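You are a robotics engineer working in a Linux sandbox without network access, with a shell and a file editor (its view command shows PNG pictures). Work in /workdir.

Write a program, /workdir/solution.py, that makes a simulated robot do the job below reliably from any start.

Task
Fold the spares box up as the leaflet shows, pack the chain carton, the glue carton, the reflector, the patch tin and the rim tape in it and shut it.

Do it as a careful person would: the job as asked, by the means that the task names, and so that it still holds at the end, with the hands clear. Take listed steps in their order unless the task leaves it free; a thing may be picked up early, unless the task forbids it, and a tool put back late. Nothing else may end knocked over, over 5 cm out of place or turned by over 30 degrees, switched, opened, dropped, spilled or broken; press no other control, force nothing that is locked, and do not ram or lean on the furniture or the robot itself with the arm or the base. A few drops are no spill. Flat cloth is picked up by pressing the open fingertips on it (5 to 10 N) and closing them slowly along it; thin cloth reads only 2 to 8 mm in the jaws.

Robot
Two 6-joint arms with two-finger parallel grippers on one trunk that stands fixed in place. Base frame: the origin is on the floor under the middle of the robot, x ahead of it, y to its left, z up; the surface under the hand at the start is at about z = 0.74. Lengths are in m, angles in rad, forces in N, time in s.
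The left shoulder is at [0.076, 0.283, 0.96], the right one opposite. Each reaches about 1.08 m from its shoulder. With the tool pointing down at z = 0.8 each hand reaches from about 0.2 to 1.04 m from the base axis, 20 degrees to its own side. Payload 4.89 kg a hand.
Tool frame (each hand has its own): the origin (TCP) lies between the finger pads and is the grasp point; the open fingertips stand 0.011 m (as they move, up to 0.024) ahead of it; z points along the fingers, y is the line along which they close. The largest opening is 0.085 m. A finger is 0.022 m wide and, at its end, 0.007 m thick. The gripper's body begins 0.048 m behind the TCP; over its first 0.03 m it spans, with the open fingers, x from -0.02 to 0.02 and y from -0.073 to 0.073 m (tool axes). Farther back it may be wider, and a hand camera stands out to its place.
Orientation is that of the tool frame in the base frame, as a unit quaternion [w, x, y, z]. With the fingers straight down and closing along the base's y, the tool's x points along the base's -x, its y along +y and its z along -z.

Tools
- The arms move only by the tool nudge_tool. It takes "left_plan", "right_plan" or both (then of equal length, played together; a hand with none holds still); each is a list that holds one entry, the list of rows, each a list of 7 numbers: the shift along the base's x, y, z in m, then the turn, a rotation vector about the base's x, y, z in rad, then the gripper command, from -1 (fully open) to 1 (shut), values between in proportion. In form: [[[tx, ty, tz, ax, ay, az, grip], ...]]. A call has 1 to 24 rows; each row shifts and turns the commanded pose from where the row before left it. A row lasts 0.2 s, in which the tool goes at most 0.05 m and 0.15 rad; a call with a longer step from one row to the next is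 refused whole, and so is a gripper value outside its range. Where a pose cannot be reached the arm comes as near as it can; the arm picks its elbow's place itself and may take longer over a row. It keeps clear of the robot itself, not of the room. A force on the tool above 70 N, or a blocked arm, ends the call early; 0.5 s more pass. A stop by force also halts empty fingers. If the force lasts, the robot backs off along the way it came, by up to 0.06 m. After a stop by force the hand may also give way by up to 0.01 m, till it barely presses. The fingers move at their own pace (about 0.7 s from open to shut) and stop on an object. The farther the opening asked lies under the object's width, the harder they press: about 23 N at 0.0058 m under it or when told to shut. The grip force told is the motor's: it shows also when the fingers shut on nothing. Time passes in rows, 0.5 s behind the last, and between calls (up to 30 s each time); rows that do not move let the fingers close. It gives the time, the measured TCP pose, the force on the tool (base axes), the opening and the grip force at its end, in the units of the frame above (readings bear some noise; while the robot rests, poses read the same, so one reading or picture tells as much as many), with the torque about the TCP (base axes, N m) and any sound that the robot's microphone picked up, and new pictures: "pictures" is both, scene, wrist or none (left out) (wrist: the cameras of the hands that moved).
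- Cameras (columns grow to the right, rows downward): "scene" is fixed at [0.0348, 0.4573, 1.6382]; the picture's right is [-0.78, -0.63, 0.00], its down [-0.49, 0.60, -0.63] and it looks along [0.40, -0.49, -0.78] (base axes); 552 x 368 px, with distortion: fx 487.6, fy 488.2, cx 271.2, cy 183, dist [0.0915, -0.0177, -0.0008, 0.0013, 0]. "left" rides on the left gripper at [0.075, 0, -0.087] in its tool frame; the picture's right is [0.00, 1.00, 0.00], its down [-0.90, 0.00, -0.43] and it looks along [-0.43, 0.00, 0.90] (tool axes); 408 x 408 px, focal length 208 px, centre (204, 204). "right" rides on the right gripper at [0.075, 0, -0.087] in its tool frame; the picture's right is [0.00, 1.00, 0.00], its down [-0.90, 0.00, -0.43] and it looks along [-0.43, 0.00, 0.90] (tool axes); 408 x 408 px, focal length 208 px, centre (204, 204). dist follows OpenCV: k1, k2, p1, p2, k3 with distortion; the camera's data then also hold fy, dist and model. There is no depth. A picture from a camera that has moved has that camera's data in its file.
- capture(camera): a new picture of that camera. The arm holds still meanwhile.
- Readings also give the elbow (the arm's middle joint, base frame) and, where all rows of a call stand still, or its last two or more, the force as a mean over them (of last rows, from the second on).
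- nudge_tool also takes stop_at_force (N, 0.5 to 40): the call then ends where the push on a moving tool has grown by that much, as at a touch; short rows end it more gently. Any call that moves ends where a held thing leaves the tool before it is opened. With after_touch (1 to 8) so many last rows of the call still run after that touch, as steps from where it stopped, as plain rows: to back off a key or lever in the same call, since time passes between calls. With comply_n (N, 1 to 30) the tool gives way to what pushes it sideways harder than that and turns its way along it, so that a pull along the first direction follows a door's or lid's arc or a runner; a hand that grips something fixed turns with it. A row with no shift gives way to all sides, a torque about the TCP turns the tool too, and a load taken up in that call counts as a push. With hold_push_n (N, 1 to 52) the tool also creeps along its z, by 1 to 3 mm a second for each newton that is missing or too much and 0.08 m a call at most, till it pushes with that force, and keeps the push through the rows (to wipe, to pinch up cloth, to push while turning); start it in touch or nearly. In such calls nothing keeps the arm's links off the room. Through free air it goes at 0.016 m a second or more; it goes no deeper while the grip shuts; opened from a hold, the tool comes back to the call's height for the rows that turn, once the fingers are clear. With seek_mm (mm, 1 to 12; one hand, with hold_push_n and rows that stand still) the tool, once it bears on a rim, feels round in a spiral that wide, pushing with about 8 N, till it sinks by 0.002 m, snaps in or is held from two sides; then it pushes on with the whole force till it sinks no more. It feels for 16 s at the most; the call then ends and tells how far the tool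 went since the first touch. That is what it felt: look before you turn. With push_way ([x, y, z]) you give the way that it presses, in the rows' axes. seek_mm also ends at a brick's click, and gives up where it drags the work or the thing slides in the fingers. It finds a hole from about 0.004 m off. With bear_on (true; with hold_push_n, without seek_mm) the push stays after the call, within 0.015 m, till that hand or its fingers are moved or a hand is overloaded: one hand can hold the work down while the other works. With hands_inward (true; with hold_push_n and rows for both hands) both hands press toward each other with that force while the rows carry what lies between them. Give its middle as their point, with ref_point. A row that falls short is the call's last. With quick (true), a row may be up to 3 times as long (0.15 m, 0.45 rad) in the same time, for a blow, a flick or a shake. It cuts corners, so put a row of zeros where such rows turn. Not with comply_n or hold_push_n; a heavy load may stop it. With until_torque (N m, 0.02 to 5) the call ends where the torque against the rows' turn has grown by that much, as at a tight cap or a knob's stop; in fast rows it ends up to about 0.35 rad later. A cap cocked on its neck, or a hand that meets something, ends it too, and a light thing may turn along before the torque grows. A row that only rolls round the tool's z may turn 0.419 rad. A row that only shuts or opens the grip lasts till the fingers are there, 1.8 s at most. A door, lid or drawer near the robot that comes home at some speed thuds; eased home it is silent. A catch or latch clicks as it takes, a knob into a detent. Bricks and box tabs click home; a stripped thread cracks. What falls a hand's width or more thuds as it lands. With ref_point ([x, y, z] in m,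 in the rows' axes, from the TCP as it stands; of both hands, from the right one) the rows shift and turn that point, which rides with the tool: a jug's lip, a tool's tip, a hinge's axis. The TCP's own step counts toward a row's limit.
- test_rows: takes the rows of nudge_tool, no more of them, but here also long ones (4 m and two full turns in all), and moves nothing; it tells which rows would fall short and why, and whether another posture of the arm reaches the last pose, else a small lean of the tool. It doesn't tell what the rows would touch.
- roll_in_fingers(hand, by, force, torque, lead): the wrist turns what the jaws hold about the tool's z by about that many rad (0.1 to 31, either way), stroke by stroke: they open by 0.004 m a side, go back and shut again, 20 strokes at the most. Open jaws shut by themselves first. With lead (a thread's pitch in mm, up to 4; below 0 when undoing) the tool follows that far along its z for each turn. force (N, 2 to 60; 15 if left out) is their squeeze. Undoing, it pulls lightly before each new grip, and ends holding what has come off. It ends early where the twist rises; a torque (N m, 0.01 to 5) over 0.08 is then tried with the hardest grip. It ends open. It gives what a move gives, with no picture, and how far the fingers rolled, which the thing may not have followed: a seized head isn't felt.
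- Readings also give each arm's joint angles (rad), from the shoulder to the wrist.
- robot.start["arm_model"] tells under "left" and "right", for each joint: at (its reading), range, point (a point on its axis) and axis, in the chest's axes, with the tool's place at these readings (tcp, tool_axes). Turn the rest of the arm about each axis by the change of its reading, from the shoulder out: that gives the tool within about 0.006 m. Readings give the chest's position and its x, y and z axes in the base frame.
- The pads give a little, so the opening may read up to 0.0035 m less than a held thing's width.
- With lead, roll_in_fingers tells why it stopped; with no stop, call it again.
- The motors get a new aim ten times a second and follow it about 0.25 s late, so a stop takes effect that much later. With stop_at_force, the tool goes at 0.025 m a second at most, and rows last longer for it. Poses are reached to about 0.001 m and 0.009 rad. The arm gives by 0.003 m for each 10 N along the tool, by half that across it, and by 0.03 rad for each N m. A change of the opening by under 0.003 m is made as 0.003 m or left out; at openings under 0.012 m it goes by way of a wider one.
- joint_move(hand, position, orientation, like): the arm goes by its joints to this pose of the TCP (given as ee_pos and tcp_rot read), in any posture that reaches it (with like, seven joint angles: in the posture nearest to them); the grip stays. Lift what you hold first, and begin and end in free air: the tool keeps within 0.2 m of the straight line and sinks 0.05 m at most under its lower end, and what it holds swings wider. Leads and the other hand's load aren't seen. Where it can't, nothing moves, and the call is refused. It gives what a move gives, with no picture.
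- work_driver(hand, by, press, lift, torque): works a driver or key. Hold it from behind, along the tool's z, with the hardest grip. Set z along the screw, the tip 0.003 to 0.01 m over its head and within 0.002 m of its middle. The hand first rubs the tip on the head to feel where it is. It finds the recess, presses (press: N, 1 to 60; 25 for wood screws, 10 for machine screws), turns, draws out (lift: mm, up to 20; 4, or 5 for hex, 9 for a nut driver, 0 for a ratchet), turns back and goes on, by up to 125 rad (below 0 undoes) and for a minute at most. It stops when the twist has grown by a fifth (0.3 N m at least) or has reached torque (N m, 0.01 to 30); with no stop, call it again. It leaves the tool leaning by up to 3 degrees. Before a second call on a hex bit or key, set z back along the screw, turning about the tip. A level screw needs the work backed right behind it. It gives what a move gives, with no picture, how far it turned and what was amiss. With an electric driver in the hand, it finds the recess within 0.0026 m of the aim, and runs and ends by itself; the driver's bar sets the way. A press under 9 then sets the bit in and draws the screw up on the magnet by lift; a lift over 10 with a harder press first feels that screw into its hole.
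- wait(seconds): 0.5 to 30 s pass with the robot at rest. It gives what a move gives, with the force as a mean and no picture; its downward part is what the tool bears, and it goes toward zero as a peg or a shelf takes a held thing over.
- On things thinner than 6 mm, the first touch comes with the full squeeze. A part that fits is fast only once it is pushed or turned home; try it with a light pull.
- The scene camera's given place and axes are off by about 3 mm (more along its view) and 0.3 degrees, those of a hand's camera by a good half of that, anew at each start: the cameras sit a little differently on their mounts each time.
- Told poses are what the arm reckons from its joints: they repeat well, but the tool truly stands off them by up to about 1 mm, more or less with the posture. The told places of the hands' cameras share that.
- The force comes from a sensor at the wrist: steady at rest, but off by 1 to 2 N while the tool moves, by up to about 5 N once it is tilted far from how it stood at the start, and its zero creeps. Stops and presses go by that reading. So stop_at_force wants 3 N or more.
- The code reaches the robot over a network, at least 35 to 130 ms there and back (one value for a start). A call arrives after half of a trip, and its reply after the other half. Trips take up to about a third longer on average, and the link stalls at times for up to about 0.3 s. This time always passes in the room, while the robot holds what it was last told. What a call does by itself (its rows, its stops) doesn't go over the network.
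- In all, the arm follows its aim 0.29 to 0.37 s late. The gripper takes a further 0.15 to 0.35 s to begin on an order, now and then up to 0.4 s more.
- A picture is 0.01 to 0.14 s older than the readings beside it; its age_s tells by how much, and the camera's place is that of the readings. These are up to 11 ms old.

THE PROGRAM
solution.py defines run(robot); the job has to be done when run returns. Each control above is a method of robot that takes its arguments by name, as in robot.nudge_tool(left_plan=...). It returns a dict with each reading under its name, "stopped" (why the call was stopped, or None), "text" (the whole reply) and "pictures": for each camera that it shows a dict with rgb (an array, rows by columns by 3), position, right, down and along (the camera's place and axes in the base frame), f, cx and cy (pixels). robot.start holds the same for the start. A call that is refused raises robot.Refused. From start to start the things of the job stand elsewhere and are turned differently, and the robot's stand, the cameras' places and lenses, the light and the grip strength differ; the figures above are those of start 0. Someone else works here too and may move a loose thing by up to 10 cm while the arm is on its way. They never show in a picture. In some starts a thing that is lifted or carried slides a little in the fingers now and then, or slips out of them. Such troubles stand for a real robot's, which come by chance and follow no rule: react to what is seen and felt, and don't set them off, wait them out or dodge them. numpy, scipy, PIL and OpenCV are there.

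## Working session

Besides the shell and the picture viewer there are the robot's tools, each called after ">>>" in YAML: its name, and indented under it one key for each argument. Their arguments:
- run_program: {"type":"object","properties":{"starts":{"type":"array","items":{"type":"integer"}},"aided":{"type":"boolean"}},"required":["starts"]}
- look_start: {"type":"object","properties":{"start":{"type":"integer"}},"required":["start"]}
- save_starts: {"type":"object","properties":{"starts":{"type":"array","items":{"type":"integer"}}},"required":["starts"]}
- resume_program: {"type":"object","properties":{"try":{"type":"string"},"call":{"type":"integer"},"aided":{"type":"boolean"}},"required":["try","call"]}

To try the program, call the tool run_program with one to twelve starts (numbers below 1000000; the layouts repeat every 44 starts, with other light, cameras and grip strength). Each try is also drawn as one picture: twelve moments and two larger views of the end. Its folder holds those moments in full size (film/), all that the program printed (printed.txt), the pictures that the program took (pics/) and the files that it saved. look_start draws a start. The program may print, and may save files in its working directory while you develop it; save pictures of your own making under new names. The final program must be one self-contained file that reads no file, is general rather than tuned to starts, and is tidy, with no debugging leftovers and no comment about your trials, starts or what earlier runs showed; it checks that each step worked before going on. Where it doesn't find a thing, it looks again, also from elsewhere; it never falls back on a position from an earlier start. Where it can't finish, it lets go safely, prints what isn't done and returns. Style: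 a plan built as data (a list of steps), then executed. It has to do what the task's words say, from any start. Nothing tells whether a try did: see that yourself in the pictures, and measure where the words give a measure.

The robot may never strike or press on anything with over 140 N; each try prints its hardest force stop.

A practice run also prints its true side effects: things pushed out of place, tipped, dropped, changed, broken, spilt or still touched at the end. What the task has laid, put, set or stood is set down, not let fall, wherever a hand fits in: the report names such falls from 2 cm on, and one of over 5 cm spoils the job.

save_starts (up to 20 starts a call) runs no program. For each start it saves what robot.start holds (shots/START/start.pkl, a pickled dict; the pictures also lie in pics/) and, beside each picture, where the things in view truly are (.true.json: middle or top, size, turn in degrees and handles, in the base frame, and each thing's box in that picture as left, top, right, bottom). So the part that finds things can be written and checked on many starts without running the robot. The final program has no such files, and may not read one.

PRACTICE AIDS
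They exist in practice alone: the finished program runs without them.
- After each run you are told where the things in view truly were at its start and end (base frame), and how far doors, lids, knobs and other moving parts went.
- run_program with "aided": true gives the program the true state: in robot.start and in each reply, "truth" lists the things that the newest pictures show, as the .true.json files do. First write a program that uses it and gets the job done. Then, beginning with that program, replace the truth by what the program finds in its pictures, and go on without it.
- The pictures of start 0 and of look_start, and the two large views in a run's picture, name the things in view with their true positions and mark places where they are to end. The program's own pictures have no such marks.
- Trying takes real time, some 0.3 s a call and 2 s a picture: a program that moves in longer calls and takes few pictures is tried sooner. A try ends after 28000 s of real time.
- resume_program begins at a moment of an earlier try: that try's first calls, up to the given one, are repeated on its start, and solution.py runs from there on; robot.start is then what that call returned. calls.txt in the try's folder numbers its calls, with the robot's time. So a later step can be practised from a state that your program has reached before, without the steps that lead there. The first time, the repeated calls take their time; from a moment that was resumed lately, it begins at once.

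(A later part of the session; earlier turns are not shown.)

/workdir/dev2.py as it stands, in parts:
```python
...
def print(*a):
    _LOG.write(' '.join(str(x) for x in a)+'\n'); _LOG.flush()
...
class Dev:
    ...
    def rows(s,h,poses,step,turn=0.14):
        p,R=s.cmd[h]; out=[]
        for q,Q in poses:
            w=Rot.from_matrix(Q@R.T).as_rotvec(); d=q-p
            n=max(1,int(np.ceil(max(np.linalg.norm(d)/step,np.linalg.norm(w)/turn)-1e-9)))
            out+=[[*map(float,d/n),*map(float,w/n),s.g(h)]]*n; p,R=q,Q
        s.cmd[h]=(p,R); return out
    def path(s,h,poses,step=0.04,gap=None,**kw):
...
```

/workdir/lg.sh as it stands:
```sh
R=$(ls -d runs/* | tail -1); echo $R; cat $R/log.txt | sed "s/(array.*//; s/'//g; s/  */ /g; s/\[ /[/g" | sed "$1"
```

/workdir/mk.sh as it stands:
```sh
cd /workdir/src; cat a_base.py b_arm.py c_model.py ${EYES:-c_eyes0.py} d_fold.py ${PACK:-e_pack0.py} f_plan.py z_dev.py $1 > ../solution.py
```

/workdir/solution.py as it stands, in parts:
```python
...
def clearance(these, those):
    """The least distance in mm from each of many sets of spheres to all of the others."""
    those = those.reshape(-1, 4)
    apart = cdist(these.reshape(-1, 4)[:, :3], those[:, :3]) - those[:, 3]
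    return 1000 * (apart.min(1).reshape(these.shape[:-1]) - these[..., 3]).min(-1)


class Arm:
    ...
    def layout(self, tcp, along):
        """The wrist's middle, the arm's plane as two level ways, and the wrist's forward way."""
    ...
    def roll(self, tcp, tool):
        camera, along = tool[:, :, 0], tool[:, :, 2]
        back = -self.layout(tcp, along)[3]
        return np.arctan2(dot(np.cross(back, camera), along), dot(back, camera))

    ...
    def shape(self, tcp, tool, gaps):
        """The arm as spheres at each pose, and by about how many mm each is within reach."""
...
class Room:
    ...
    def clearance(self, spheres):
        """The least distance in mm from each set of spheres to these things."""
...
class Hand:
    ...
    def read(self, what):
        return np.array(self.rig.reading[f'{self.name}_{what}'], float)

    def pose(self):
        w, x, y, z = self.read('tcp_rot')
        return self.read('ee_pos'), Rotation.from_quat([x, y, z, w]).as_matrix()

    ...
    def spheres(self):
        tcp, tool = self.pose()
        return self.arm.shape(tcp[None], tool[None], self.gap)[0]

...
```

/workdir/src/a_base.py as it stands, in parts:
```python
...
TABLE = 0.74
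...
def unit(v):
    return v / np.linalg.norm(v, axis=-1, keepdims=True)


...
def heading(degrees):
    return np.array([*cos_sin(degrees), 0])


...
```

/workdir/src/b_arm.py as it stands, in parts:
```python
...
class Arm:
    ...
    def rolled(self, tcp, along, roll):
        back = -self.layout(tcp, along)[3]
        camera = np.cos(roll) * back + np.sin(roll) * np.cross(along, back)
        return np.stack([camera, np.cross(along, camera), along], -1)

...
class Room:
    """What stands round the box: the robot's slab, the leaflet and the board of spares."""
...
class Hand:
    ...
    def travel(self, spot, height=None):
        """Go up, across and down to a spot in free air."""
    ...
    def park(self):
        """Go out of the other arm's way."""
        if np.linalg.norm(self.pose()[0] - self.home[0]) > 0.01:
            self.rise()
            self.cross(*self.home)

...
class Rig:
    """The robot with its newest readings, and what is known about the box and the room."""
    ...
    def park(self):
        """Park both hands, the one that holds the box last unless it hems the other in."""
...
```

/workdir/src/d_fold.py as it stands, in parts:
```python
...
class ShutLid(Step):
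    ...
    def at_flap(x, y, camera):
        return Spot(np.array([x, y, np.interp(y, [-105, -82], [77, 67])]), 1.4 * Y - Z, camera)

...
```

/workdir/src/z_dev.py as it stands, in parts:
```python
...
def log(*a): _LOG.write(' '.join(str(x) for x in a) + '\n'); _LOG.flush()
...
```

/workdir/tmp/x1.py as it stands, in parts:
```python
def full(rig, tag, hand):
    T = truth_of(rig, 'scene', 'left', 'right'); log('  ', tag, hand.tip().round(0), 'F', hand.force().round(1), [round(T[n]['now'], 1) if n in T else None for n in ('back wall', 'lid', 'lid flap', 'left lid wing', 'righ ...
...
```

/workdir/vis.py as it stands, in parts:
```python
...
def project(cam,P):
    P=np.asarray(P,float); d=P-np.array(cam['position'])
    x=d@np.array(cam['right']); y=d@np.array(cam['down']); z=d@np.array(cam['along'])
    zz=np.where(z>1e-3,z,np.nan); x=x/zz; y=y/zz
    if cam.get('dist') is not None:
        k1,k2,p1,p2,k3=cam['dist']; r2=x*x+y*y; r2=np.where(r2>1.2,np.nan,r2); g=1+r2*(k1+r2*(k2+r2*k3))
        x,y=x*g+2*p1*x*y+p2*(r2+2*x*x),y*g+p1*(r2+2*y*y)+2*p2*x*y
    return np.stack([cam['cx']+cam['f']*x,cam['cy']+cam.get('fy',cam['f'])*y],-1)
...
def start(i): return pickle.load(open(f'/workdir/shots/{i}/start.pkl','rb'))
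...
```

```bash
cd /workdir; cat kin.py; grep -h "would meet" runs/*/log.txt runs/*/printed.txt | cut -c1-170 | sort | uniq -c | sort -rn | head
```

```text
import numpy as np
from scipy.spatial.transform import Rotation as Rot
def _rot(a,t):
    K=np.array([[0,-a[2],a[1]],[a[2],0,-a[0]],[-a[1],a[0],0]])
    return np.eye(3)+np.sin(t)*K+(1-np.cos(t))*K@K
def line(a,b,r,n):
    a,b=np.array(a,float),np.array(b,float)
    return [[*(a+(b-a)*t),r] for t in np.linspace(0,1,n)]
def hand_spheres(gap):
    g=gap/2; s=[]
    tip=0.0237-0.011*(gap/0.085)**2
    for e in(-1,1):
        for x in(-0.005,0.005): s+=line([x,e*(g+0.005),tip-0.006],[x,e*(g+0.006),tip-0.034],0.0065,4)
        s+=line([0,e*(g+0.017),tip-0.048],[0,e*(0.052+g*0.25),-0.068-g*0.3],0.018,4)
    s+=line([0,0,-0.085],[0,0,-0.142],0.043,3)
    s+=[[0.08,0,-0.1,0.028],[0.05,0,-0.115,0.015]]+line([-0.042,0,-0.095],[-0.042,0,-0.13],0.024,2)
    return np.array(s)
class Arm:
    J=[0,1,3,4,5,6]
    def __init__(s,start,hand):
        m=start['arm_model'][hand]; c=np.array(start['chest position'])
        s.q0=np.array(m['at'])[s.J]; s.lim=np.array(m['range'])[s.J]
        s.pt=np.array(m['point'])[s.J]+c; s.ax=np.array(m['axis'])[s.J]; s.ax/=np.linalg.norm(s.ax,axis=1)[:,None]
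        s.p0=np.array(m['tcp'])+c; u,_,v=np.linalg.svd(np.array(m['tool_axes']).T); s.R0=u@v
        p=s.pt; n=p[0]-p[1]; n/=np.linalg.norm(n); lat=lambda a,b:a+n*((b-a)@n)
        z=np.array([0,0,1.])
        s.links=[line(p[0]-z*0.15,p[0],0.065,3)+line(p[0],p[1],0.065,3),
                 line(p[1],lat(p[2],p[1]),0.058,8),
                 line(lat(p[2],p[1]),p[2],0.06,3)+line(p[2],p[3],0.043,9),
                 line(p[3]+n*0.02,p[4],0.043,4),
                 line(p[4]-(p[5]-p[4])*0.2,p[4]+(s.p0-p[4])@s.ax[4]*s.ax[4],0.043,4)]
        w=p[4]+(s.p0-p[4])@s.ax[4]*s.ax[4]
        s.links[4]+=line(w+(w-p[5])*0.2,p[5],0.043,4)
        s.links=[np.array(l) for l in s.links]
    def chain(s,q):
        R=np.eye(3); t=np.zeros(3); out=[]
        for i in range(6):
            Q=_rot(s.ax[i],q[i]-s.q0[i]); t=t+R@(s.pt[i]-Q@s.pt[i]); R=R@Q; out.append((R,t))
        return out
    def fk(s,q):
        R,t=s.chain(q)[-1]; return R@s.p0+t,R@s.R0
    def ik(s,p,R,q,it=40):
        q=np.array(q,float)
        for _ in range(it):
            ch=s.chain(q); pe=ch[-1][0]@s.p0+ch[-1][1]; Re=ch[-1][0]@s.R0
            e=np.r_[p-pe,0.3*Rot.from_matrix(R@Re.T).as_rotvec()]
            if np.linalg.norm(e)<2e-4: return q
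            J=np.zeros((6,6))
            for i,(Ri,ti) in enumerate(ch):
                a=Ri@s.ax[i]; J[:3,i]=np.cross(a,pe-Ri@s.pt[i]-ti); J[3:,i]=0.3*a
            dq=np.linalg.solve(J.T@J+1e-4*np.eye(6),J.T@e); m=np.abs(dq).max()
            q=np.clip(q+dq*min(1,0.4/m),s.lim[:,0],s.lim[:,1])
        return None
    def spheres(s,q,gap=0.0):
        ch=s.chain(q); out=[]
        for (R,t),l in zip(ch,s.links): out.append(np.c_[l[:,:3]@R.T+t,l[:,3]])
        p,R=ch[-1][0]@s.p0+ch[-1][1],ch[-1][0]@s.R0; h=hand_spheres(gap)
        out.append(np.c_[h[:,:3]@R.T+p,h[:,3]])
        return out
def clear(a,b):
    a=np.vstack(a); b=np.vstack(b)
    return (np.linalg.norm(a[:,None,:3]-b[None,:,:3],axis=2)-a[:,None,3]-b[None,:,3]).min()
      1 push140 left tip [107.1  -0.5  24.9] cmd [73.1 -0.  20. ] F [-0.9  0.7  0. ] t 66.6 ['left hand out of reach, approached as far as the arm can: row 1 (row 1: the arm woul
      1 push130 left tip [107.2  -0.4  25.3] cmd [79.6  0.  20. ] F [-0.6  0.7  0. ] t 61.7 ['left hand out of reach, approached as far as the arm can: row 1 (row 1: the arm woul
      1 push120 left tip [107.2  -0.4  25.2] cmd [87.2 -0.  30. ] F [-0.5  0.6  0. ] t 60.6 ['left hand out of reach, approached as far as the arm can: row 1 (row 1: the arm woul
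      1 push110 left tip [107.6  -0.1  25. ] cmd [95.7  0.  30. ] F [-0.8  0.  -0.3] t 55.7 ['left hand out of reach, approached as far as the arm can: row 1 (row 1: the arm woul
      1 arc left tip [192.8  60.1  56.2] cmd [192.8  60.1  56.2] F [ 0.5 -0.5 -0.8] t 215.0 ['left hand out of reach, approached as far as the arm can: row 4 (row 4: the arm woul
      1 SHORT hand out of reach, approached as far as the arm can: row 4 (row 4: the arm would meet the other arm; short by 0.039 m and 0.0 rad)
      1 SHORT ['left hand out of reach, approached as far as the arm can: row 4 (row 4: the arm would meet the other arm; short by 0.018 m and 0.0 rad)']
      1    ! right hand out of reach, approached as far as the arm can: row 4 (row 4: the arm would meet the robot's body; short by 0.018 m and 0.0 rad)
      1    ! right hand out of reach, approached as far as the arm can: row 3 (row 3: the arm would meet the robot's body; short by 0.034 m and 0.0 rad)
```

```bash
cd /workdir && cat > tmp/why.py <<'EOF'
import sys, json, pickle, os, numpy as np
sys.path.insert(0,'/workdir'); os.chdir('/workdir/tmp')
from vis import start
np.set_printoptions(precision=3, suppress=True, linewidth=200)
def load(run):
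    G={}; exec(open('/workdir/solution.py').read(),G)
    S=json.load(open(f'/workdir/runs/{run}/states.json'))[-1]; K=pickle.load(open(f'/workdir/runs/{run}/kept.pkl','rb'))
    class R: start=dict(K[-1]['reading'], arm_model=S['model'])
    R.start.setdefault('chest position',[0,0,0.96])
    rig=G['Rig'](R); todo=G['restore'](rig,S); return G,rig,todo,S,K
if __name__=='__main__':
  for run in sys.argv[1:]:
    G,rig,todo,S,K=load(run); print(run,S['tag'],rig.box.place)
    step=[s for s in todo if s.title==S['tag'][3:]][0]; setup=G['best_setup'](rig,step); hand=setup.hand
    print(G['brief'](setup), setup.way)
    for h in rig.hands: print(h.name,h.pose()[0],h.read('joint angles'),h.read('elbow'))
    spots=step.spots(*setup.way); tcp,tool=G['poses_for'](spots,rig.box); sph,ease=hand.arm.shape(tcp,tool,0)
    for i in range(len(spots)):
        d=G['cdist'](sph[i,:,:3],hand.other.spheres()[0,:,:3])-sph[i,:,3:]-hand.other.spheres()[0,:,3]; a,b=np.unravel_index(d.argmin(),d.shape)
        print(' ',tcp[i],'ease',ease[i].round(0),'other',(1000*d.min()).round(0),a,b,'wrist',sph[i,25,:3],sph[i,29,:3],'elbow',sph[i,13,:3],'cam',sph[i,43,:3],'roll',hand.arm.roll(tcp,tool)[i].round(2))
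EOF
python3 tmp/why.py 046_start0 046_start10; python3 - <<'EOF'
from PIL import Image
ims=[Image.open(f'/workdir/runs/046_start{s}/film/'+sorted(__import__('os').listdir(f'/workdir/runs/046_start{s}/film'))[-1]).convert('RGB') for s in (0,10,19)]
print([i.size for i in ims])
W=sum(i.size[0] for i in ims); o=Image.new('RGB',(W,ims[0].size[1])); x=0
for i in ims: o.paste(i,(x,0)); x+=i.size[0]
o.save('/workdir/tmp/a.png')
EOF
```

```text
046_start0 do fold the near wing up [0.3694 0.012  3.0775]
r sp7 pin[-25 180]/-150 (Crease(name='near wing', at=(96.8, 215), out=array([1., 0., 0.]), width=46, camera=array([1., 0., 0.])),)
left [ 0.3976 -0.1622  0.767 ] [0.628 0.798 0.    1.529 1.979 0.963 0.984] [0.302  0.2349 1.2568]
right [ 0.2664 -0.031   1.0029] [ 0.775 -0.11   0.     2.037  1.923  1.573  0.838] [ 0.022  -0.447   1.3821]
  [ 0.1961 -0.1923  0.7637] ease 7.0 other 112.0 42 43 wrist [ 0.1726 -0.3579  1.0057] [ 0.1084 -0.2403  1.0057] elbow [ 0.0168 -0.2858  1.3842] cam [ 0.1163 -0.1872  0.8637] roll [0.56]
  [ 0.2238 -0.1941  0.7905] ease 32.0 other 86.0 41 43 wrist [ 0.1904 -0.358   1.0325] [ 0.1333 -0.2368  1.0325] elbow [-0.0255 -0.3072  1.384 ] cam [ 0.144  -0.189   0.8905] roll [0.5]
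  [ 0.2632 -0.1966  0.7945] ease 57.0 other 49.0 41 43 wrist [ 0.2186 -0.3578  1.0365] [ 0.17   -0.2329  1.0365] elbow [ 0.001  -0.2944  1.3849] cam [ 0.1834 -0.1915  0.8945] roll [0.44]
  [ 0.2785 -0.1976  0.7779] ease 61.0 other 37.0 42 43 wrist [ 0.2302 -0.3577  1.0199] [ 0.1844 -0.2318  1.0199] elbow [ 0.0455 -0.278   1.3835] cam [ 0.1986 -0.1925  0.8779] roll [0.41]
  [ 0.2224 -0.194   0.8314] ease 53.0 other 90.0 41 43 wrist [ 0.1895 -0.358   1.0734] [ 0.132  -0.2369  1.0734] elbow [-0.1016 -0.3434  1.3697] cam [ 0.1426 -0.1889  0.9314] roll [0.51]
046_start10 do fold the near back ear in [ 0.4356 -0.362   3.3468]
r sp3 pin[  30 -180]/-150 (-1,)
left [ 0.3804 -0.1812  0.7675] [0.648 0.763 0.    1.679 2.297 0.892 1.326] [0.29   0.2372 1.2671]
right [ 0.4065 -0.4196  1.0027] [-0.398 -0.379  0.     2.234  1.859  1.569 -0.604] [-0.0819 -0.353   1.3551]
  [ 0.3097 -0.4862  0.7732] ease 3.0 other 180.0 5 43 wrist [ 0.1437 -0.5072  1.0153] [ 0.2403 -0.4142  1.0153] elbow [ 0.1522 -0.3171  1.3848] cam [ 0.384  -0.4566  0.8732] roll [1.96]
  [ 0.3337 -0.5126  0.7732] ease 22.0 other 179.0 5 43 wrist [ 0.1552 -0.5261  1.0111] [ 0.2549 -0.4365  1.0111] elbow [ 0.1775 -0.3445  1.3843] cam [ 0.4029 -0.4822  0.8765] roll [1.92]
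  [ 0.355  -0.5184  0.7727] ease 19.0 other 179.0 5 43 wrist [ 0.1437 -0.5346  1.0051] [ 0.2518 -0.4554  1.0051] elbow [ 0.1936 -0.3692  1.3831] cam [ 0.4096 -0.4966  0.8865] roll [1.83]
  [ 0.3795 -0.5115  0.7727] ease 66.0 other 179.0 5 43 wrist [ 0.1834 -0.5616  1.0138] [ 0.2844 -0.4734  1.0138] elbow [ 0.1981 -0.3686  1.3816] cam [ 0.4159 -0.4652  0.8865] roll [1.38]
  [ 0.3973 -0.4932  0.7727] ease 104.0 other 182.0 5 43 wrist [ 0.2267 -0.5722  1.0213] [ 0.317  -0.4732  1.0213] elbow [ 0.2021 -0.363   1.3795] cam [ 0.4057 -0.435   0.8865] roll [0.97]
  [ 0.4036 -0.4685  0.7727] ease 129.0 other 179.0 43 43 wrist [ 0.2631 -0.5646  1.0267] [ 0.3408 -0.4553  1.0267] elbow [ 0.2014 -0.3513  1.378 ] cam [ 0.3818 -0.4138  0.8865] roll [0.56]
  [ 0.3943 -0.4403  0.7727] ease 134.0 other 176.0 43 43 wrist [ 0.2845 -0.5389  1.0296] [ 0.3473 -0.4204  1.0296] elbow [ 0.1905 -0.3329  1.3782] cam [ 0.3451 -0.4081  0.8865] roll [0.09]
  [ 0.3745 -0.4242  0.7727] ease 118.0 other 155.0 58 51 wrist [ 0.2793 -0.5123  1.0286] [ 0.3313 -0.3887  1.0286] elbow [ 0.1725 -0.3176  1.3799] cam [ 0.3165 -0.4138  0.8864] roll [-0.25]
  [ 0.4002 -0.487   0.7727] ease 113.0 other 183.0 5 43 wrist [ 0.2375 -0.5719  1.0229] [ 0.3246 -0.47    1.0229] elbow [ 0.2025 -0.3604  1.379 ] cam [ 0.4005 -0.4281  0.8865] roll [0.86]
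[(640, 400), (640, 400), (640, 400)]
```

View /workdir/tmp/a.png

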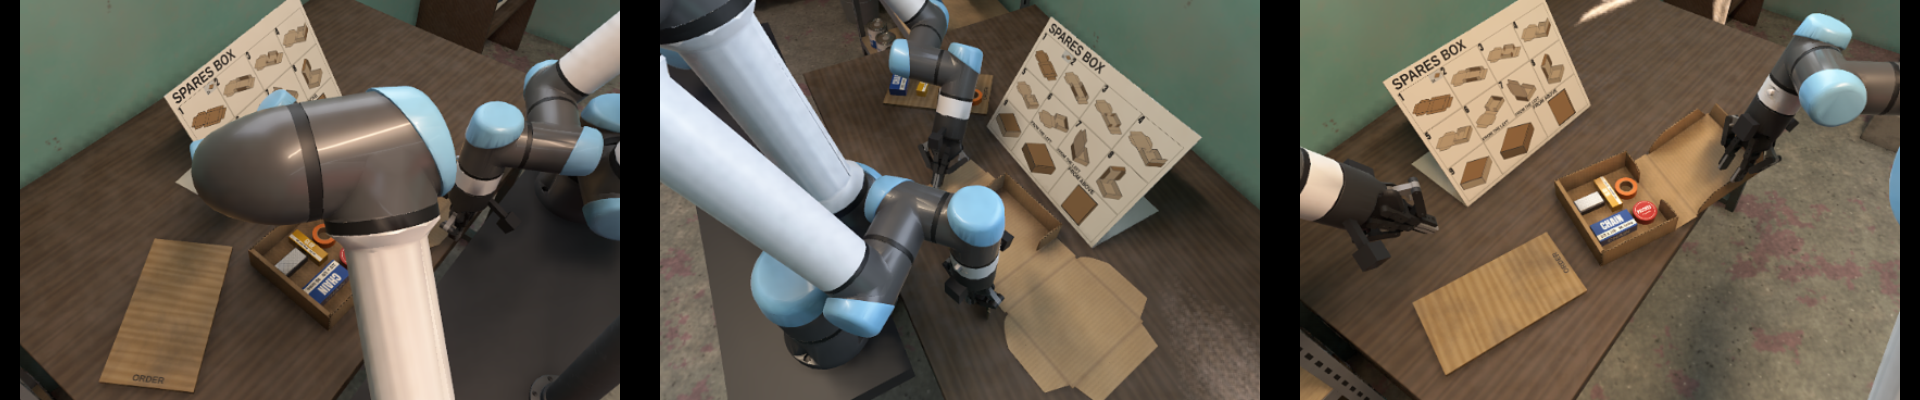

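```bash
cd /workdir && cat > tmp/why2.py <<'EOF'
from why import *
G,rig,todo,S,K=load('046_start19'); step=todo[0]; setup=G['best_setup'](rig,step); print(G['brief'](setup),setup.way)
h=rig.left; print(h.pose()[0], rig.right.pose()[0],'leaf',rig.room.leaflet.place,'board',rig.room.board.place)
def follow(tcps,tools,*a,**k):
    sph,e=h.arm.shape(np.array(tcps),np.array(tools),0)
    for i in range(0,len(tcps),2): print(i,tcps[i],'elbow',sph[i,16,:3],'wrist',sph[i,25,:3],'ymax',(sph[i,:,1]+sph[i,:,3]).max().round(3))
    if len(tcps)>5: raise SystemExit
h.follow=follow
h.travel(step.at_flap(setup.way[1],-150,setup.way[2]))
EOF
cd tmp; python3 why2.py; cd ..; python3 - <<'EOF'
import sys; sys.path.insert(0,'/workdir')
from vis import *
from PIL import Image
import numpy as np
ims=[]
for i in (19,35,0,15):
    S=start(i)
    for c in ('scene','left'): 
        im=Image.fromarray(S['pictures'][c]['rgb']); ims.append(im.resize((int(im.size[0]*300/im.size[1]),300)))
    print(i,S['left_ee_pos'],S['pictures']['scene']['position'])
o=Image.new('RGB',(1500,600))
for k,im in enumerate(ims): o.paste(im,((k//2%2)*750+(k%2)*450,(k//4)*300))
o.save('/workdir/tmp/a.png')
EOF
```

```text
r sp24 (45, -54.0, array([1., 0., 0.]))
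[0.3276 0.418  1.0649] [ 0.6775 -0.3652  0.8802] leaf [ 0.9041  0.018  -0.8727] board [0.542  0.117  0.4014]
0 [0.346  0.3991 1.0645] elbow [-0.1648  0.3093  1.3031] wrist [0.1869 0.4823 1.3037] ymax 0.539
2 [0.3829 0.3613 1.0615] elbow [-0.141   0.3468  1.3271] wrist [0.2264 0.4804 1.2987] ymax 0.538
4 [0.4198 0.3236 1.0555] elbow [-0.109   0.3741  1.3471] wrist [0.2648 0.4754 1.2871] ymax 0.533
6 [0.4567 0.2858 1.0464] elbow [-0.0708  0.3938  1.3634] wrist [0.3023 0.4682 1.2689] ymax 0.526
8 [0.4936 0.248  1.0343] elbow [-0.0263  0.4077  1.3758] wrist [0.3393 0.4593 1.244 ] ymax 0.517
10 [0.5304 0.2102 1.0192] elbow [0.0251 0.4167 1.3834] wrist [0.3765 0.4485 1.2126] ymax 0.506
12 [0.5673 0.1724 1.001 ] elbow [0.0833 0.4209 1.3842] wrist [0.4144 0.4354 1.175 ] ymax 0.493
14 [0.6042 0.1347 0.9799] elbow [0.1471 0.4199 1.3758] wrist [0.4537 0.4199 1.1316] ymax 0.485
16 [0.6411 0.0969 0.9557] elbow [0.2135 0.4134 1.3561] wrist [0.4947 0.4016 1.0833] ymax 0.485
18 [0.678  0.0591 0.9285] elbow [0.2784 0.4017 1.324 ] wrist [0.5377 0.3802 1.0309] ymax 0.485
19 [0.5038, 0.2444, 0.9733] [0.1057 0.0171 1.6132]
35 [0.5108, 0.2299, 1.0085] [ 0.8457 -0.6893  1.6204]
0 [0.4514, 0.3321, 1.0294] [0.0348 0.4573 1.6382]
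15 [0.6578, 0.4565, 1.0409] [ 0.0069 -0.9988  1.5813]
```

View /workdir/tmp/a.png

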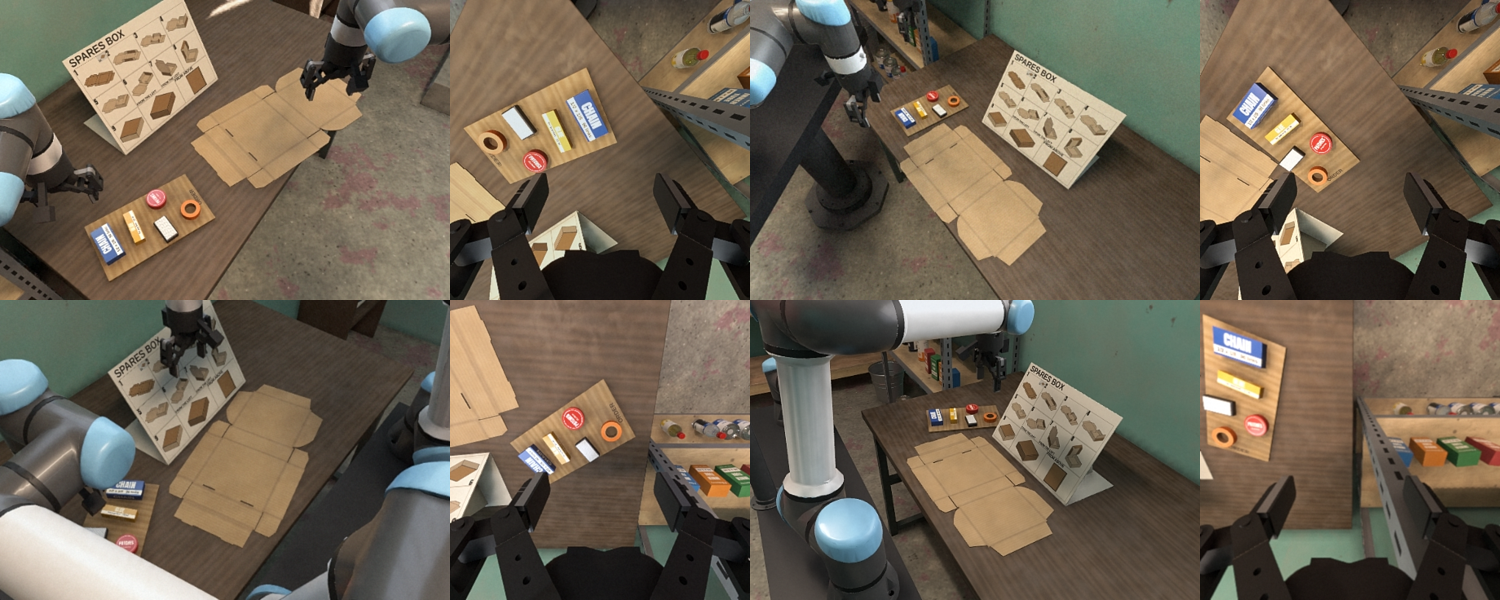

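```bash
cd /workdir && cat vis.py; cat > tmp/tab.py <<'EOF'
import sys; sys.path.insert(0,'/workdir')
from vis import *
import numpy as np, cv2
ids=[int(a) for a in sys.argv[1:]]
tiles=[]
xs=np.arange(1.3,0.0,-0.005); ys=np.arange(1.0,-0.1,-0.005)
P=np.stack([*np.meshgrid(xs,ys,indexing='ij'),np.full((len(xs),len(ys)),0.74)],-1)
for i in ids:
    S=start(i); out=np.zeros(P.shape,np.uint8)
    for c in ('scene','left'):
        p=S['pictures'][c]; uv=project(p,P.reshape(-1,3))
        uv=uv[0] if isinstance(uv,tuple) else uv
        uv=uv.reshape(*P.shape[:2],-1).astype(np.float32); im=cv2.remap(p['rgb'],uv[...,0],uv[...,1],cv2.INTER_LINEAR)
        ok=(uv[...,0]>0)&(uv[...,0]<p['rgb'].shape[1])&(uv[...,1]>0)&(uv[...,1]<(p['rgb'].shape[0] if c=='scene' else 300))&((P-p['position'])@np.array(p['along'])>0)&((im.max(-1)>35)|(c=='scene'))
        out[ok]=im[ok]
    out=np.clip(out*1.3,0,255).astype(np.uint8)
    for x in np.arange(0.2,1.3,0.2): out[int((1.3-x)/0.005),::3]=(255,255,0)
    for y in np.arange(0,1,0.2): out[::3,int((1-y)/0.005)]=(255,255,0) if abs(y-0.4)>0.01 else (255,0,0)
    cv2.putText(out,str(i),(3,18),0,0.6,(0,255,255),2); tiles.append(out)
n=8; tiles+=[0*tiles[0]]*(-len(tiles)%n)
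cv2.imwrite('/workdir/tmp/a.png',np.vstack([np.hstack(tiles[k:k+n]) for k in range(0,len(tiles),n)])[...,::-1])
EOF
python3 tmp/tab.py $(seq 0 43)
```

```text
import numpy as np, cv2, pickle, json
def project(cam,P):
    P=np.asarray(P,float); d=P-np.array(cam['position'])
    x=d@np.array(cam['right']); y=d@np.array(cam['down']); z=d@np.array(cam['along'])
    zz=np.where(z>1e-3,z,np.nan); x=x/zz; y=y/zz
    if cam.get('dist') is not None:
        k1,k2,p1,p2,k3=cam['dist']; r2=x*x+y*y; r2=np.where(r2>1.2,np.nan,r2); g=1+r2*(k1+r2*(k2+r2*k3))
        x,y=x*g+2*p1*x*y+p2*(r2+2*x*x),y*g+p1*(r2+2*y*y)+2*p2*x*y
    return np.stack([cam['cx']+cam['f']*x,cam['cy']+cam.get('fy',cam['f'])*y],-1)
def ortho(cam,origin,ex,ey,nx,ny):
    i,j=np.meshgrid(np.arange(nx),np.arange(ny))
    P=np.array(origin)+i[...,None]*np.array(ex)+j[...,None]*np.array(ey)
    uv=np.nan_to_num(project(cam,P)-0.5,nan=-10).astype(np.float32)
    return cv2.remap(np.asarray(cam['rgb']),uv[...,0],uv[...,1],cv2.INTER_LINEAR)
def start(i): return pickle.load(open(f'/workdir/shots/{i}/start.pkl','rb'))
def truth(i):
    T={}
    for c in ['scene','left','right']:
        for t in json.load(open(f'/workdir/shots/{i}/pics/000_{c}.true.json'))['things']: T[t['name']]=t
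    return T
def loadpic(f):
    from PIL import Image
    c=json.load(open(f.replace('.png','.json'))); c['rgb']=np.array(Image.open(f).convert('RGB')); return c
```

View /workdir/tmp/a.png

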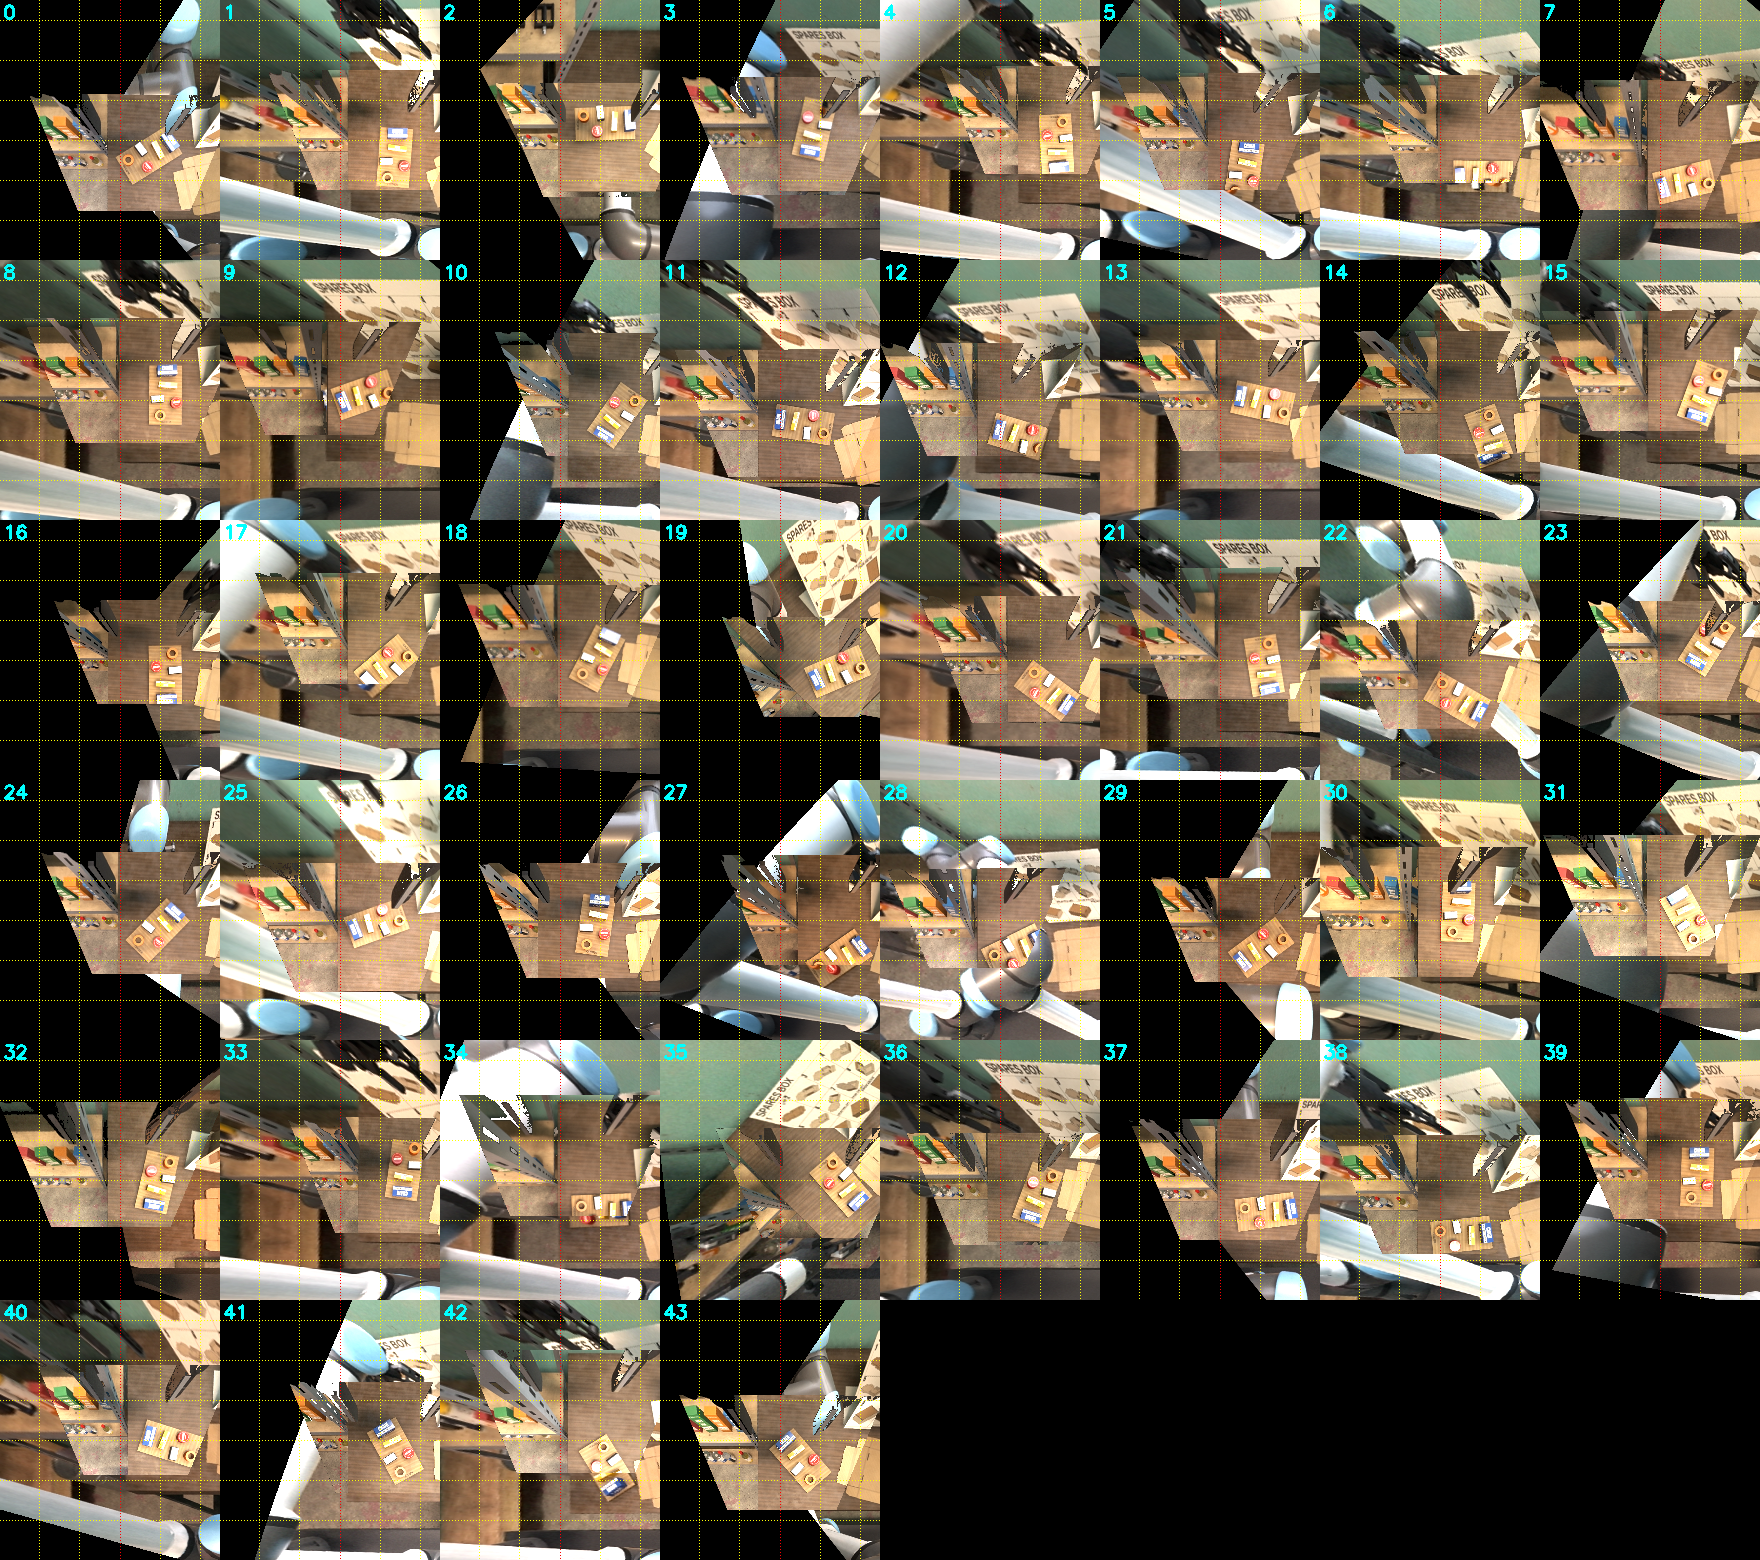

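```bash
cd /workdir
cat > tmp/probe.py <<'EOF'
def run(robot):
    rig = Rig(robot); rig.park(); rng = np.random.default_rng(1); out = []
    for k in range(260):
        hand = rig.right if k % 2 else rig.left; arm = hand.arm
        way = heading(rng.uniform(-55, 45) if k % 2 else rng.uniform(-60, 10)); z = TABLE + rng.choice([0.025, 0.06, 0.13, 0.2, 0.28, 0.35])
        lean = rng.choice([0, 0, 0.2, 0.8, 1.2]); along = unit(lean * heading(rng.uniform(0, 360)) - Z)
        tcps = np.array([arm.base * [1, 1, 0] + z * Z + way * r for r in np.linspace(0.50, 0.06, 23)]) + along * [1, 1, 0] * arm.tool
        tools = arm.rolled(tcps, along + 0 * tcps, rng.uniform(-2.8, 2.8)); tcp, tool = hand.pose(); rows = []
        for p, m in zip(tcps, tools):
            rows.append([*(p - tcp), *Rotation.from_matrix(m @ tool.T).as_rotvec(), 1.0]); tcp, tool = p, m
        try: text = robot.test_rows(**{hand.name + '_plan': [[[float(v) for v in r] for r in rows]]})['text']
        except robot.Refused as e: text = 'REFUSED ' + str(e)
        out.append((hand.name, tcps, tools, text))
    pickle.dump((robot.start['arm_model'], out), open('probe.pkl', 'wb')); log(out[0][3][:900]); log(out[1][3][:900])
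EOF
sh mk.sh /workdir/tmp/probe.py
```

```text
(no output)
```

>>> run_program:
  starts: [31]

```text
start 31: the program ran to its end; ended at 42 s after 262 calls; force stops 0; side effects: none; picture: runs/047_start31/film.png
truly, at the start (base frame, m): spares box middle [0.499, -0.082, 0.741], turned -175.0 degrees; chain carton middle [0.712, 0.32, 0.76], turned -58.0 degrees; spares box inside top [0.499, -0.084, 0.743], turned -175.0 degrees; glue carton middle [0.652, 0.283, 0.759], turned -65.0 degrees; reflector middle [0.574, 0.293, 0.758], turned -56.0 degrees; patch tin middle [0.6, 0.208, 0.758], turned -51.0 degrees; rim tape middle [0.511, 0.245, 0.757], turned -61.0 degrees; spares box left side middle [0.627, -0.072, 0.741], turned to 0.0 degrees (shut 90.0, open 0.0); spares board middle [0.613, 0.266, 0.744], turned -61.0 degrees; spares box back wall middle [0.509, -0.2, 0.741], turned to -0.0 degrees (shut 90.0, open 0.0); spares box left back ear middle [0.636, -0.189, 0.741], turned to 0.0 degrees (shut 90.0, open 0.0); spares box front wall middle [0.49, 0.036, 0.741], turned to -0.0 degrees (shut 90.0, open 0.0); spares box left front ear middle [0.618, 0.045, 0.741], turned to -0.0 degrees (shut 90.0, open 0.0); box leaflet middle [0.825, -0.149, 0.873], turned -84.0 degrees; spares box wall top middle [0.487, 0.066, 0.741], turned to -0.0 degrees (shut 90.0, open 0.0); spares box right side middle [0.372, -0.092, 0.741], turned to 0.0 degrees (shut 90.0, open 0.0)
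truly, at the end (base frame, m): spares box middle [0.499, -0.082, 0.741], turned -175.0 degrees; chain carton middle [0.712, 0.32, 0.76], turned -58.0 degrees; glue carton middle [0.652, 0.283, 0.759], turned -65.0 degrees; reflector middle [0.574, 0.293, 0.758], turned -56.0 degrees; patch tin middle [0.6, 0.208, 0.758], turned -51.0 degrees; rim tape middle [0.511, 0.245, 0.757], turned -61.0 degrees; spares box lid flap middle [0.526, -0.421, 0.741], turned to 0.0 degrees (shut 90.0, open 0.0); spares box right lid wing middle [0.401, -0.325, 0.741], turned to 0.0 degrees (shut 90.0, open 0.0)
truly, parts that move: spares box left side turns from 90 (shut) to 0 (open) degrees: 0 at the start, 0 to 0 on the way, 0 at the end; spares box back wall turns from 90 (shut) to 0 (open) degrees: -0 at the start, -0 to -0 on the way, -0 at the end; spares box left back ear turns from 90 (shut) to 0 (open) degrees: 0 at the start, 0 to 0 on the way, 0 at the end; spares box front wall turns from 90 (shut) to 0 (open) degrees: -0 at the start, -0 to -0 on the way, -0 at the end; spares box left front ear turns from 90 (shut) to 0 (open) degrees: -0 at the start, -0 to -0 on the way, -0 at the end; spares box wall top turns from 90 (shut) to 0 (open) degrees: -0 at the start, -0 to -0 on the way, -0 at the end; spares box right side turns from 90 (shut) to 0 (open) degrees: 0 at the start, 0 to 0 on the way, 0 at the end; spares box inner wall turns from 90 (shut) to 0 (open) degrees: -0 at the start, -0 to -0 on the way, -0 at the end
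```

```bash
cd /workdir; sh lg.sh
```

```text
runs/047_start31
left hand would fall short: row 17, 18, 19, 20, 21, 22, 23 (row 17: the arm would meet the robots body; short by 0.006 m and 0.017 rad; no clear posture reaches the last pose from here; it does with the tool turned by [-0.14, 0.419, 0.279] rad about the base axes)
right hand would fall short: row 17, 18, 19, 20, 21, 22, 23 (row 17: the arm would meet the robots body; short by 0.015 m and 0.07 rad; no clear posture reaches the last pose from here; it does with the tool turned by [-0.052, 0.506, -0.087] rad about the base axes)
```

```bash
cd /workdir && cat > tmp/an.py <<'EOF'
import pickle, re, os, numpy as np, collections
os.chdir('/workdir/tmp'); G={}; exec(open('/workdir/solution.py').read(),G)
model,out=pickle.load(open('/workdir/runs/047_start31/probe.pkl','rb'))
A={h:G['Arm'](model[h],np.array([0,0,0.96])) for h in model}
print({k:np.round(v,3) for k,v in vars(A['right']).items()})
why=collections.Counter(); R=[]
for h,tcps,tools,text in out:
    m=re.search(r'\(row (\d+): ([^;]*); short by ([\d.]+) m and ([\d.]+) rad',text)
    why[m[2] if m else text[:50]]+=1
    if not m or int(m[1])<3: continue
    k=int(m[1])-1; f=max(0,1-max(float(m[3]),0.001)/0.02)
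    if 'body' not in m[2] and 'itself' not in m[2]: continue
    tcp=tcps[k-1]+(tcps[k]-tcps[k-1])*f; a=A[h]; sph,ease=a.shape(tcp[None],tools[k][None],0); s=sph[0]
    middle,o,inw,fw=a.layout(tcp[None],tools[k][None][:,:,2]); kn=(middle-a.wrist*fw-a.base)[0]; r=kn@o[0]
    D=1000*(G['cdist'](s[:,:3],s[:,:3])-s[:,3][:,None]-s[:,3])
    d=D[:14,25:]; i,j=np.unravel_index(d.argmin(),d.shape)
    slab=G['Room']().clearance(sph[:,3:])[0]
    R.append((d.min(),i,j+25,r*1000,kn[2]*1000,slab,h[0],ease[0],float(m[3]),float(m[4]),m[2][-10:]))
print(why)
R.sort(reverse=True)
for r in R[:24]+R[24::8]: print(*[round(v) if isinstance(v,float) and abs(v)>1 else v if not isinstance(v,float) else round(v,3) for v in r])
EOF
python3 tmp/an.py
```

```text
{'base': array([ 0.06, -0.42,  0.96]), 'side': np.float64(1.0), 'upper': np.float64(0.425), 'fore': np.float64(0.392), 'shoulder': np.float64(0.138), 'offset': np.float64(0.134), 'wrist': np.float64(0.1), 'tool': np.float64(0.242)}
Counter({"the arm would meet the robot's body": 224, "the arm can't take that pose from this posture": 26, 'joint 6 at its end (1 is at the shoulder)': 10})
144 4 43 43 348 95 r -17 0.015 0.07 bot's body
132 5 55 34 352 95 r -26 0.009 0.052 bot's body
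120 4 45 39 359 95 r -21 0.013 0.07 bot's body
119 8 30 -0.953 263 95 l -61 0.017 0.209 bot's body
109 8 30 -9 247 95 l -69 0.018 0.367 bot's body
103 8 30 -15 240 95 l -75 0.013 0.244 bot's body
102 4 52 -4 352 95 l -64 0.004 0.035 bot's body
90 5 52 32 374 95 r -28 0.008 0.035 bot's body
90 5 51 47 279 95 r -13 0.018 0.087 bot's body
88 5 45 20 372 95 r -40 0.021 0.14 bot's body
87 7 30 221 -21 20 l 92 0.007 0.017 bot's body
83 5 58 -52 324 95 r -112 0.022 0.384 bot's body
79 8 30 -8 214 95 r -68 0.008 0.087 bot's body
77 5 55 48 302 95 r -12 0.02 0.105 bot's body
76 5 55 48 302 95 r -12 0.02 0.105 bot's body
75 9 34 185 -103 19 r 81 0.015 0.017 bot's body
73 7 51 -76 326 95 r -136 0.015 0.279 bot's body
66 5 52 -13 372 95 r -73 0.02 0.279 bot's body
66 5 45 -13 372 95 l -73 0.021 0.279 bot's body
63 5 57 16 286 95 r -44 0.017 0.122 bot's body
63 7 30 187 54 26 l 65 0.019 0.035 bot's body
63 5 45 -18 372 95 l -78 0.017 0.227 bot's body
61 5 45 -20 372 95 l -80 0.016 0.227 bot's body
61 7 30 189 46 28 l 64 0.005 0.0 bot's body
60 5 45 -59 357 95 l -119 0.02 0.314 bot's body
50 5 45 20 302 95 l -40 0.021 0.14 bot's body
45 5 58 -63 258 95 l -123 0.019 0.332 bot's body
43 5 52 -60 372 95 l -120 0.02 0.279 bot's body
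40 5 51 187 160 45 l 116 0.018 0.017 bot's body
39 5 51 60 222 95 r 0.286 0.009 0.035 bot's body
37 9 34 163 -114 12 r 69 0.007 0.017 bot's body
34 4 55 157 224 95 l 55 0.015 0.035 bot's body
30 5 51 95 167 86 r 35 0.015 0.052 bot's body
29 5 52 49 317 95 r -11 0.019 0.105 bot's body
27 5 30 148 38 95 l 23 0.004 0.0 bot's body
26 5 30 150 7 95 l 20 0.008 0.017 bot's body
24 7 30 89 128 95 r 26 0.01 0.035 bot's body
23 7 30 110 107 95 l 23 0.009 0.035 bot's body
21 7 30 142 60 30 r 24 0.015 0.035 bot's body
20 7 30 100 116 95 l 23 0.008 0.017 bot's body
20 7 30 100 115 95 l 22 0.008 0.017 bot's body
19 7 30 127 82 95 l 21 0.004 0.0 bot's body
18 7 30 123 85 95 r 19 0.023 0.052 bot's body
16 7 30 141 47 92 r 19 0.016 0.035 bot's body
15 7 30 140 47 58 r 18 0.015 0.035 bot's body
15 5 43 84 152 95 l 24 0.008 0.017 bot's body
14 5 52 149 230 95 l 54 0.005 0.0 bot's body
12 5 45 -22 302 95 r -82 0.015 0.209 bot's body
7 5 52 -28 302 95 l -88 0.012 0.175 bot's body
```

```bash
cd /workdir && cat >> tmp/an.py <<'EOF'
print('----')
F=[];B=[]
def feats(a,tcp,tool):
    s=a.shape(tcp[None],tool[None],85); e=s[1][0]; s=s[0][0]; D=1000*(G['cdist'](s[:,:3],s[:,:3])-s[:,3][:,None]-s[:,3])
    sl=1000*(np.hypot(np.maximum(s[:,0]-0.162,0),np.maximum(s[:,2]-0.8,0))-s[:,3])
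    return [D[:14,25:38].min(),D[:14,38:].min(),sl[25:38].min(),sl[38:].min(),e,sl[38:].argmin(),D[:14,38:].min(0).argmin()]
for h,tcps,tools,text in out:
    m=re.search(r'\(row (\d+): ([^;]*); short by ([\d.]+) m and ([\d.]+) rad',text)
    if not m or int(m[1])<3: continue
    k=int(m[1])-1; F.append(feats(A[h],tcps[k-1],tools[k-1]))
    if 'body' in m[2]: f=max(0,1-max(float(m[3]),0.001)/0.02); B.append(feats(A[h],tcps[k-1]+(tcps[k]-tcps[k-1])*f,tools[k]))
F=np.array(F);B=np.array(B); print('feasible mins',np.sort(F[:,:4],0)[:6].round(0).T)
left=B[(B[:,0]>29)&(B[:,4]>0)]; print(left[np.argsort(left[:,3])].round(0).astype(int))
EOF
python3 tmp/an.py | sed -n '/----/,$p'
```

```text
----
feasible mins [[ 15.  15.  18.  18.  18.  18.]
 [ -9.  -4.  -1.   5.   5.   8.]
 [ 21.  22.  31.  40.  47.  48.]
 [-18. -18.  -2.   1.   2.   2.]]
[[ 54 152  34 -18  48  17  20]
 [ 34 109  90  -4  38  10   5]
 [ 87 230  83  -4  92  10   2]
 [ 40 153  80  -3  45  17  20]
 [ 41   2  89  -2  37  10   5]
 [ 31 117  82   0  35  10   5]
 [ 63  40 111   0  65  14  14]
 [ 62  34 103   1  62  14  14]
 [ 61  61  97   2  64  10   7]
 [ 37  32  85   3  36  14   5]
 [ 38  58 109   6  40   7   5]
 [ 44 163  31  25  41   5   2]
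 [ 49   9 148  27  45   7  14]
 [101  20 141  31 116  14  10]
 [ 96   9 158  37 111   7  14]
 [101  20 137  38  94   7  17]
 [ 41   9 140  39  35  14   5]
 [ 83   5 155  42 110  14   7]
 [ 29  21 149  47  24  14  11]
 [ 44  12 173  52  22   7   5]
 [ 41  19 169  52  13  14   5]
 [ 35  16 145  53  29  14   5]
 [ 73  17 129  55  71   7   7]
 [ 43  14 182  63  26   7   5]
 [ 91  22 181  66 114  14  10]
 [ 90  25 176  66  97   7  10]
 [ 37  19 186  69   2   7  13]
 [ 39  19 177  70  14  14   5]
 [ 65  22 193  71  35   7  12]
 [ 67   8 187  79  41   7   5]
 [ 80   9 183  80  99   7   5]
 [ 43  17 184  82  19   7   5]
 [ 37  15 194  83   0  14  20]
 [ 41  17 192  84  14   7   5]
 [ 37  17 194  92   0  14  20]
 [ 47  13 192  94  27   7   5]
 [ 44  13 202  97  22   7   5]
 [ 92  16 226 103  77  14   7]
 [ 45  14 204 106  26  14   5]
 [ 84  25 231 111  54   7  14]
 [ 45  15 202 117  24  14   5]
 [ 39 159  45 121  28   4   2]
 [ 95  24 240 122   2   7  10]
 [ 86  22 238 122   9   7  10]
 [ 94  24 245 123   0   7  10]
 [ 94  24 245 123   0   7  10]
 [103  14 210 124  55   7  14]
 [ 96  24 244 129   3  14  10]
 [103  17 249 131  35   7  10]
 [ 44 150  46 135  37   5   2]
 [ 96  22 259 140   3   7  10]
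 [ 96  23 259 140   3   7  10]
 [ 96  22 258 142   3  14  17]
 [ 88  20 228 158  93   5  17]
 [ 37 150  12 160  69   5   2]
 [120  21 274 171 106   7   7]
 [127  24 286 180 124   7  14]
 [130  27 283 185  98  14   7]
 [124  16 292 189  63   7   7]
 [135  27 273 193 110   7  14]
 [ 90  20 268 196  28  14  17]
 [132  23 298 203 132   7  14]
 [125  22 290 204  27  14  14]
 [ 75 178  19 221  81   5   2]]
```

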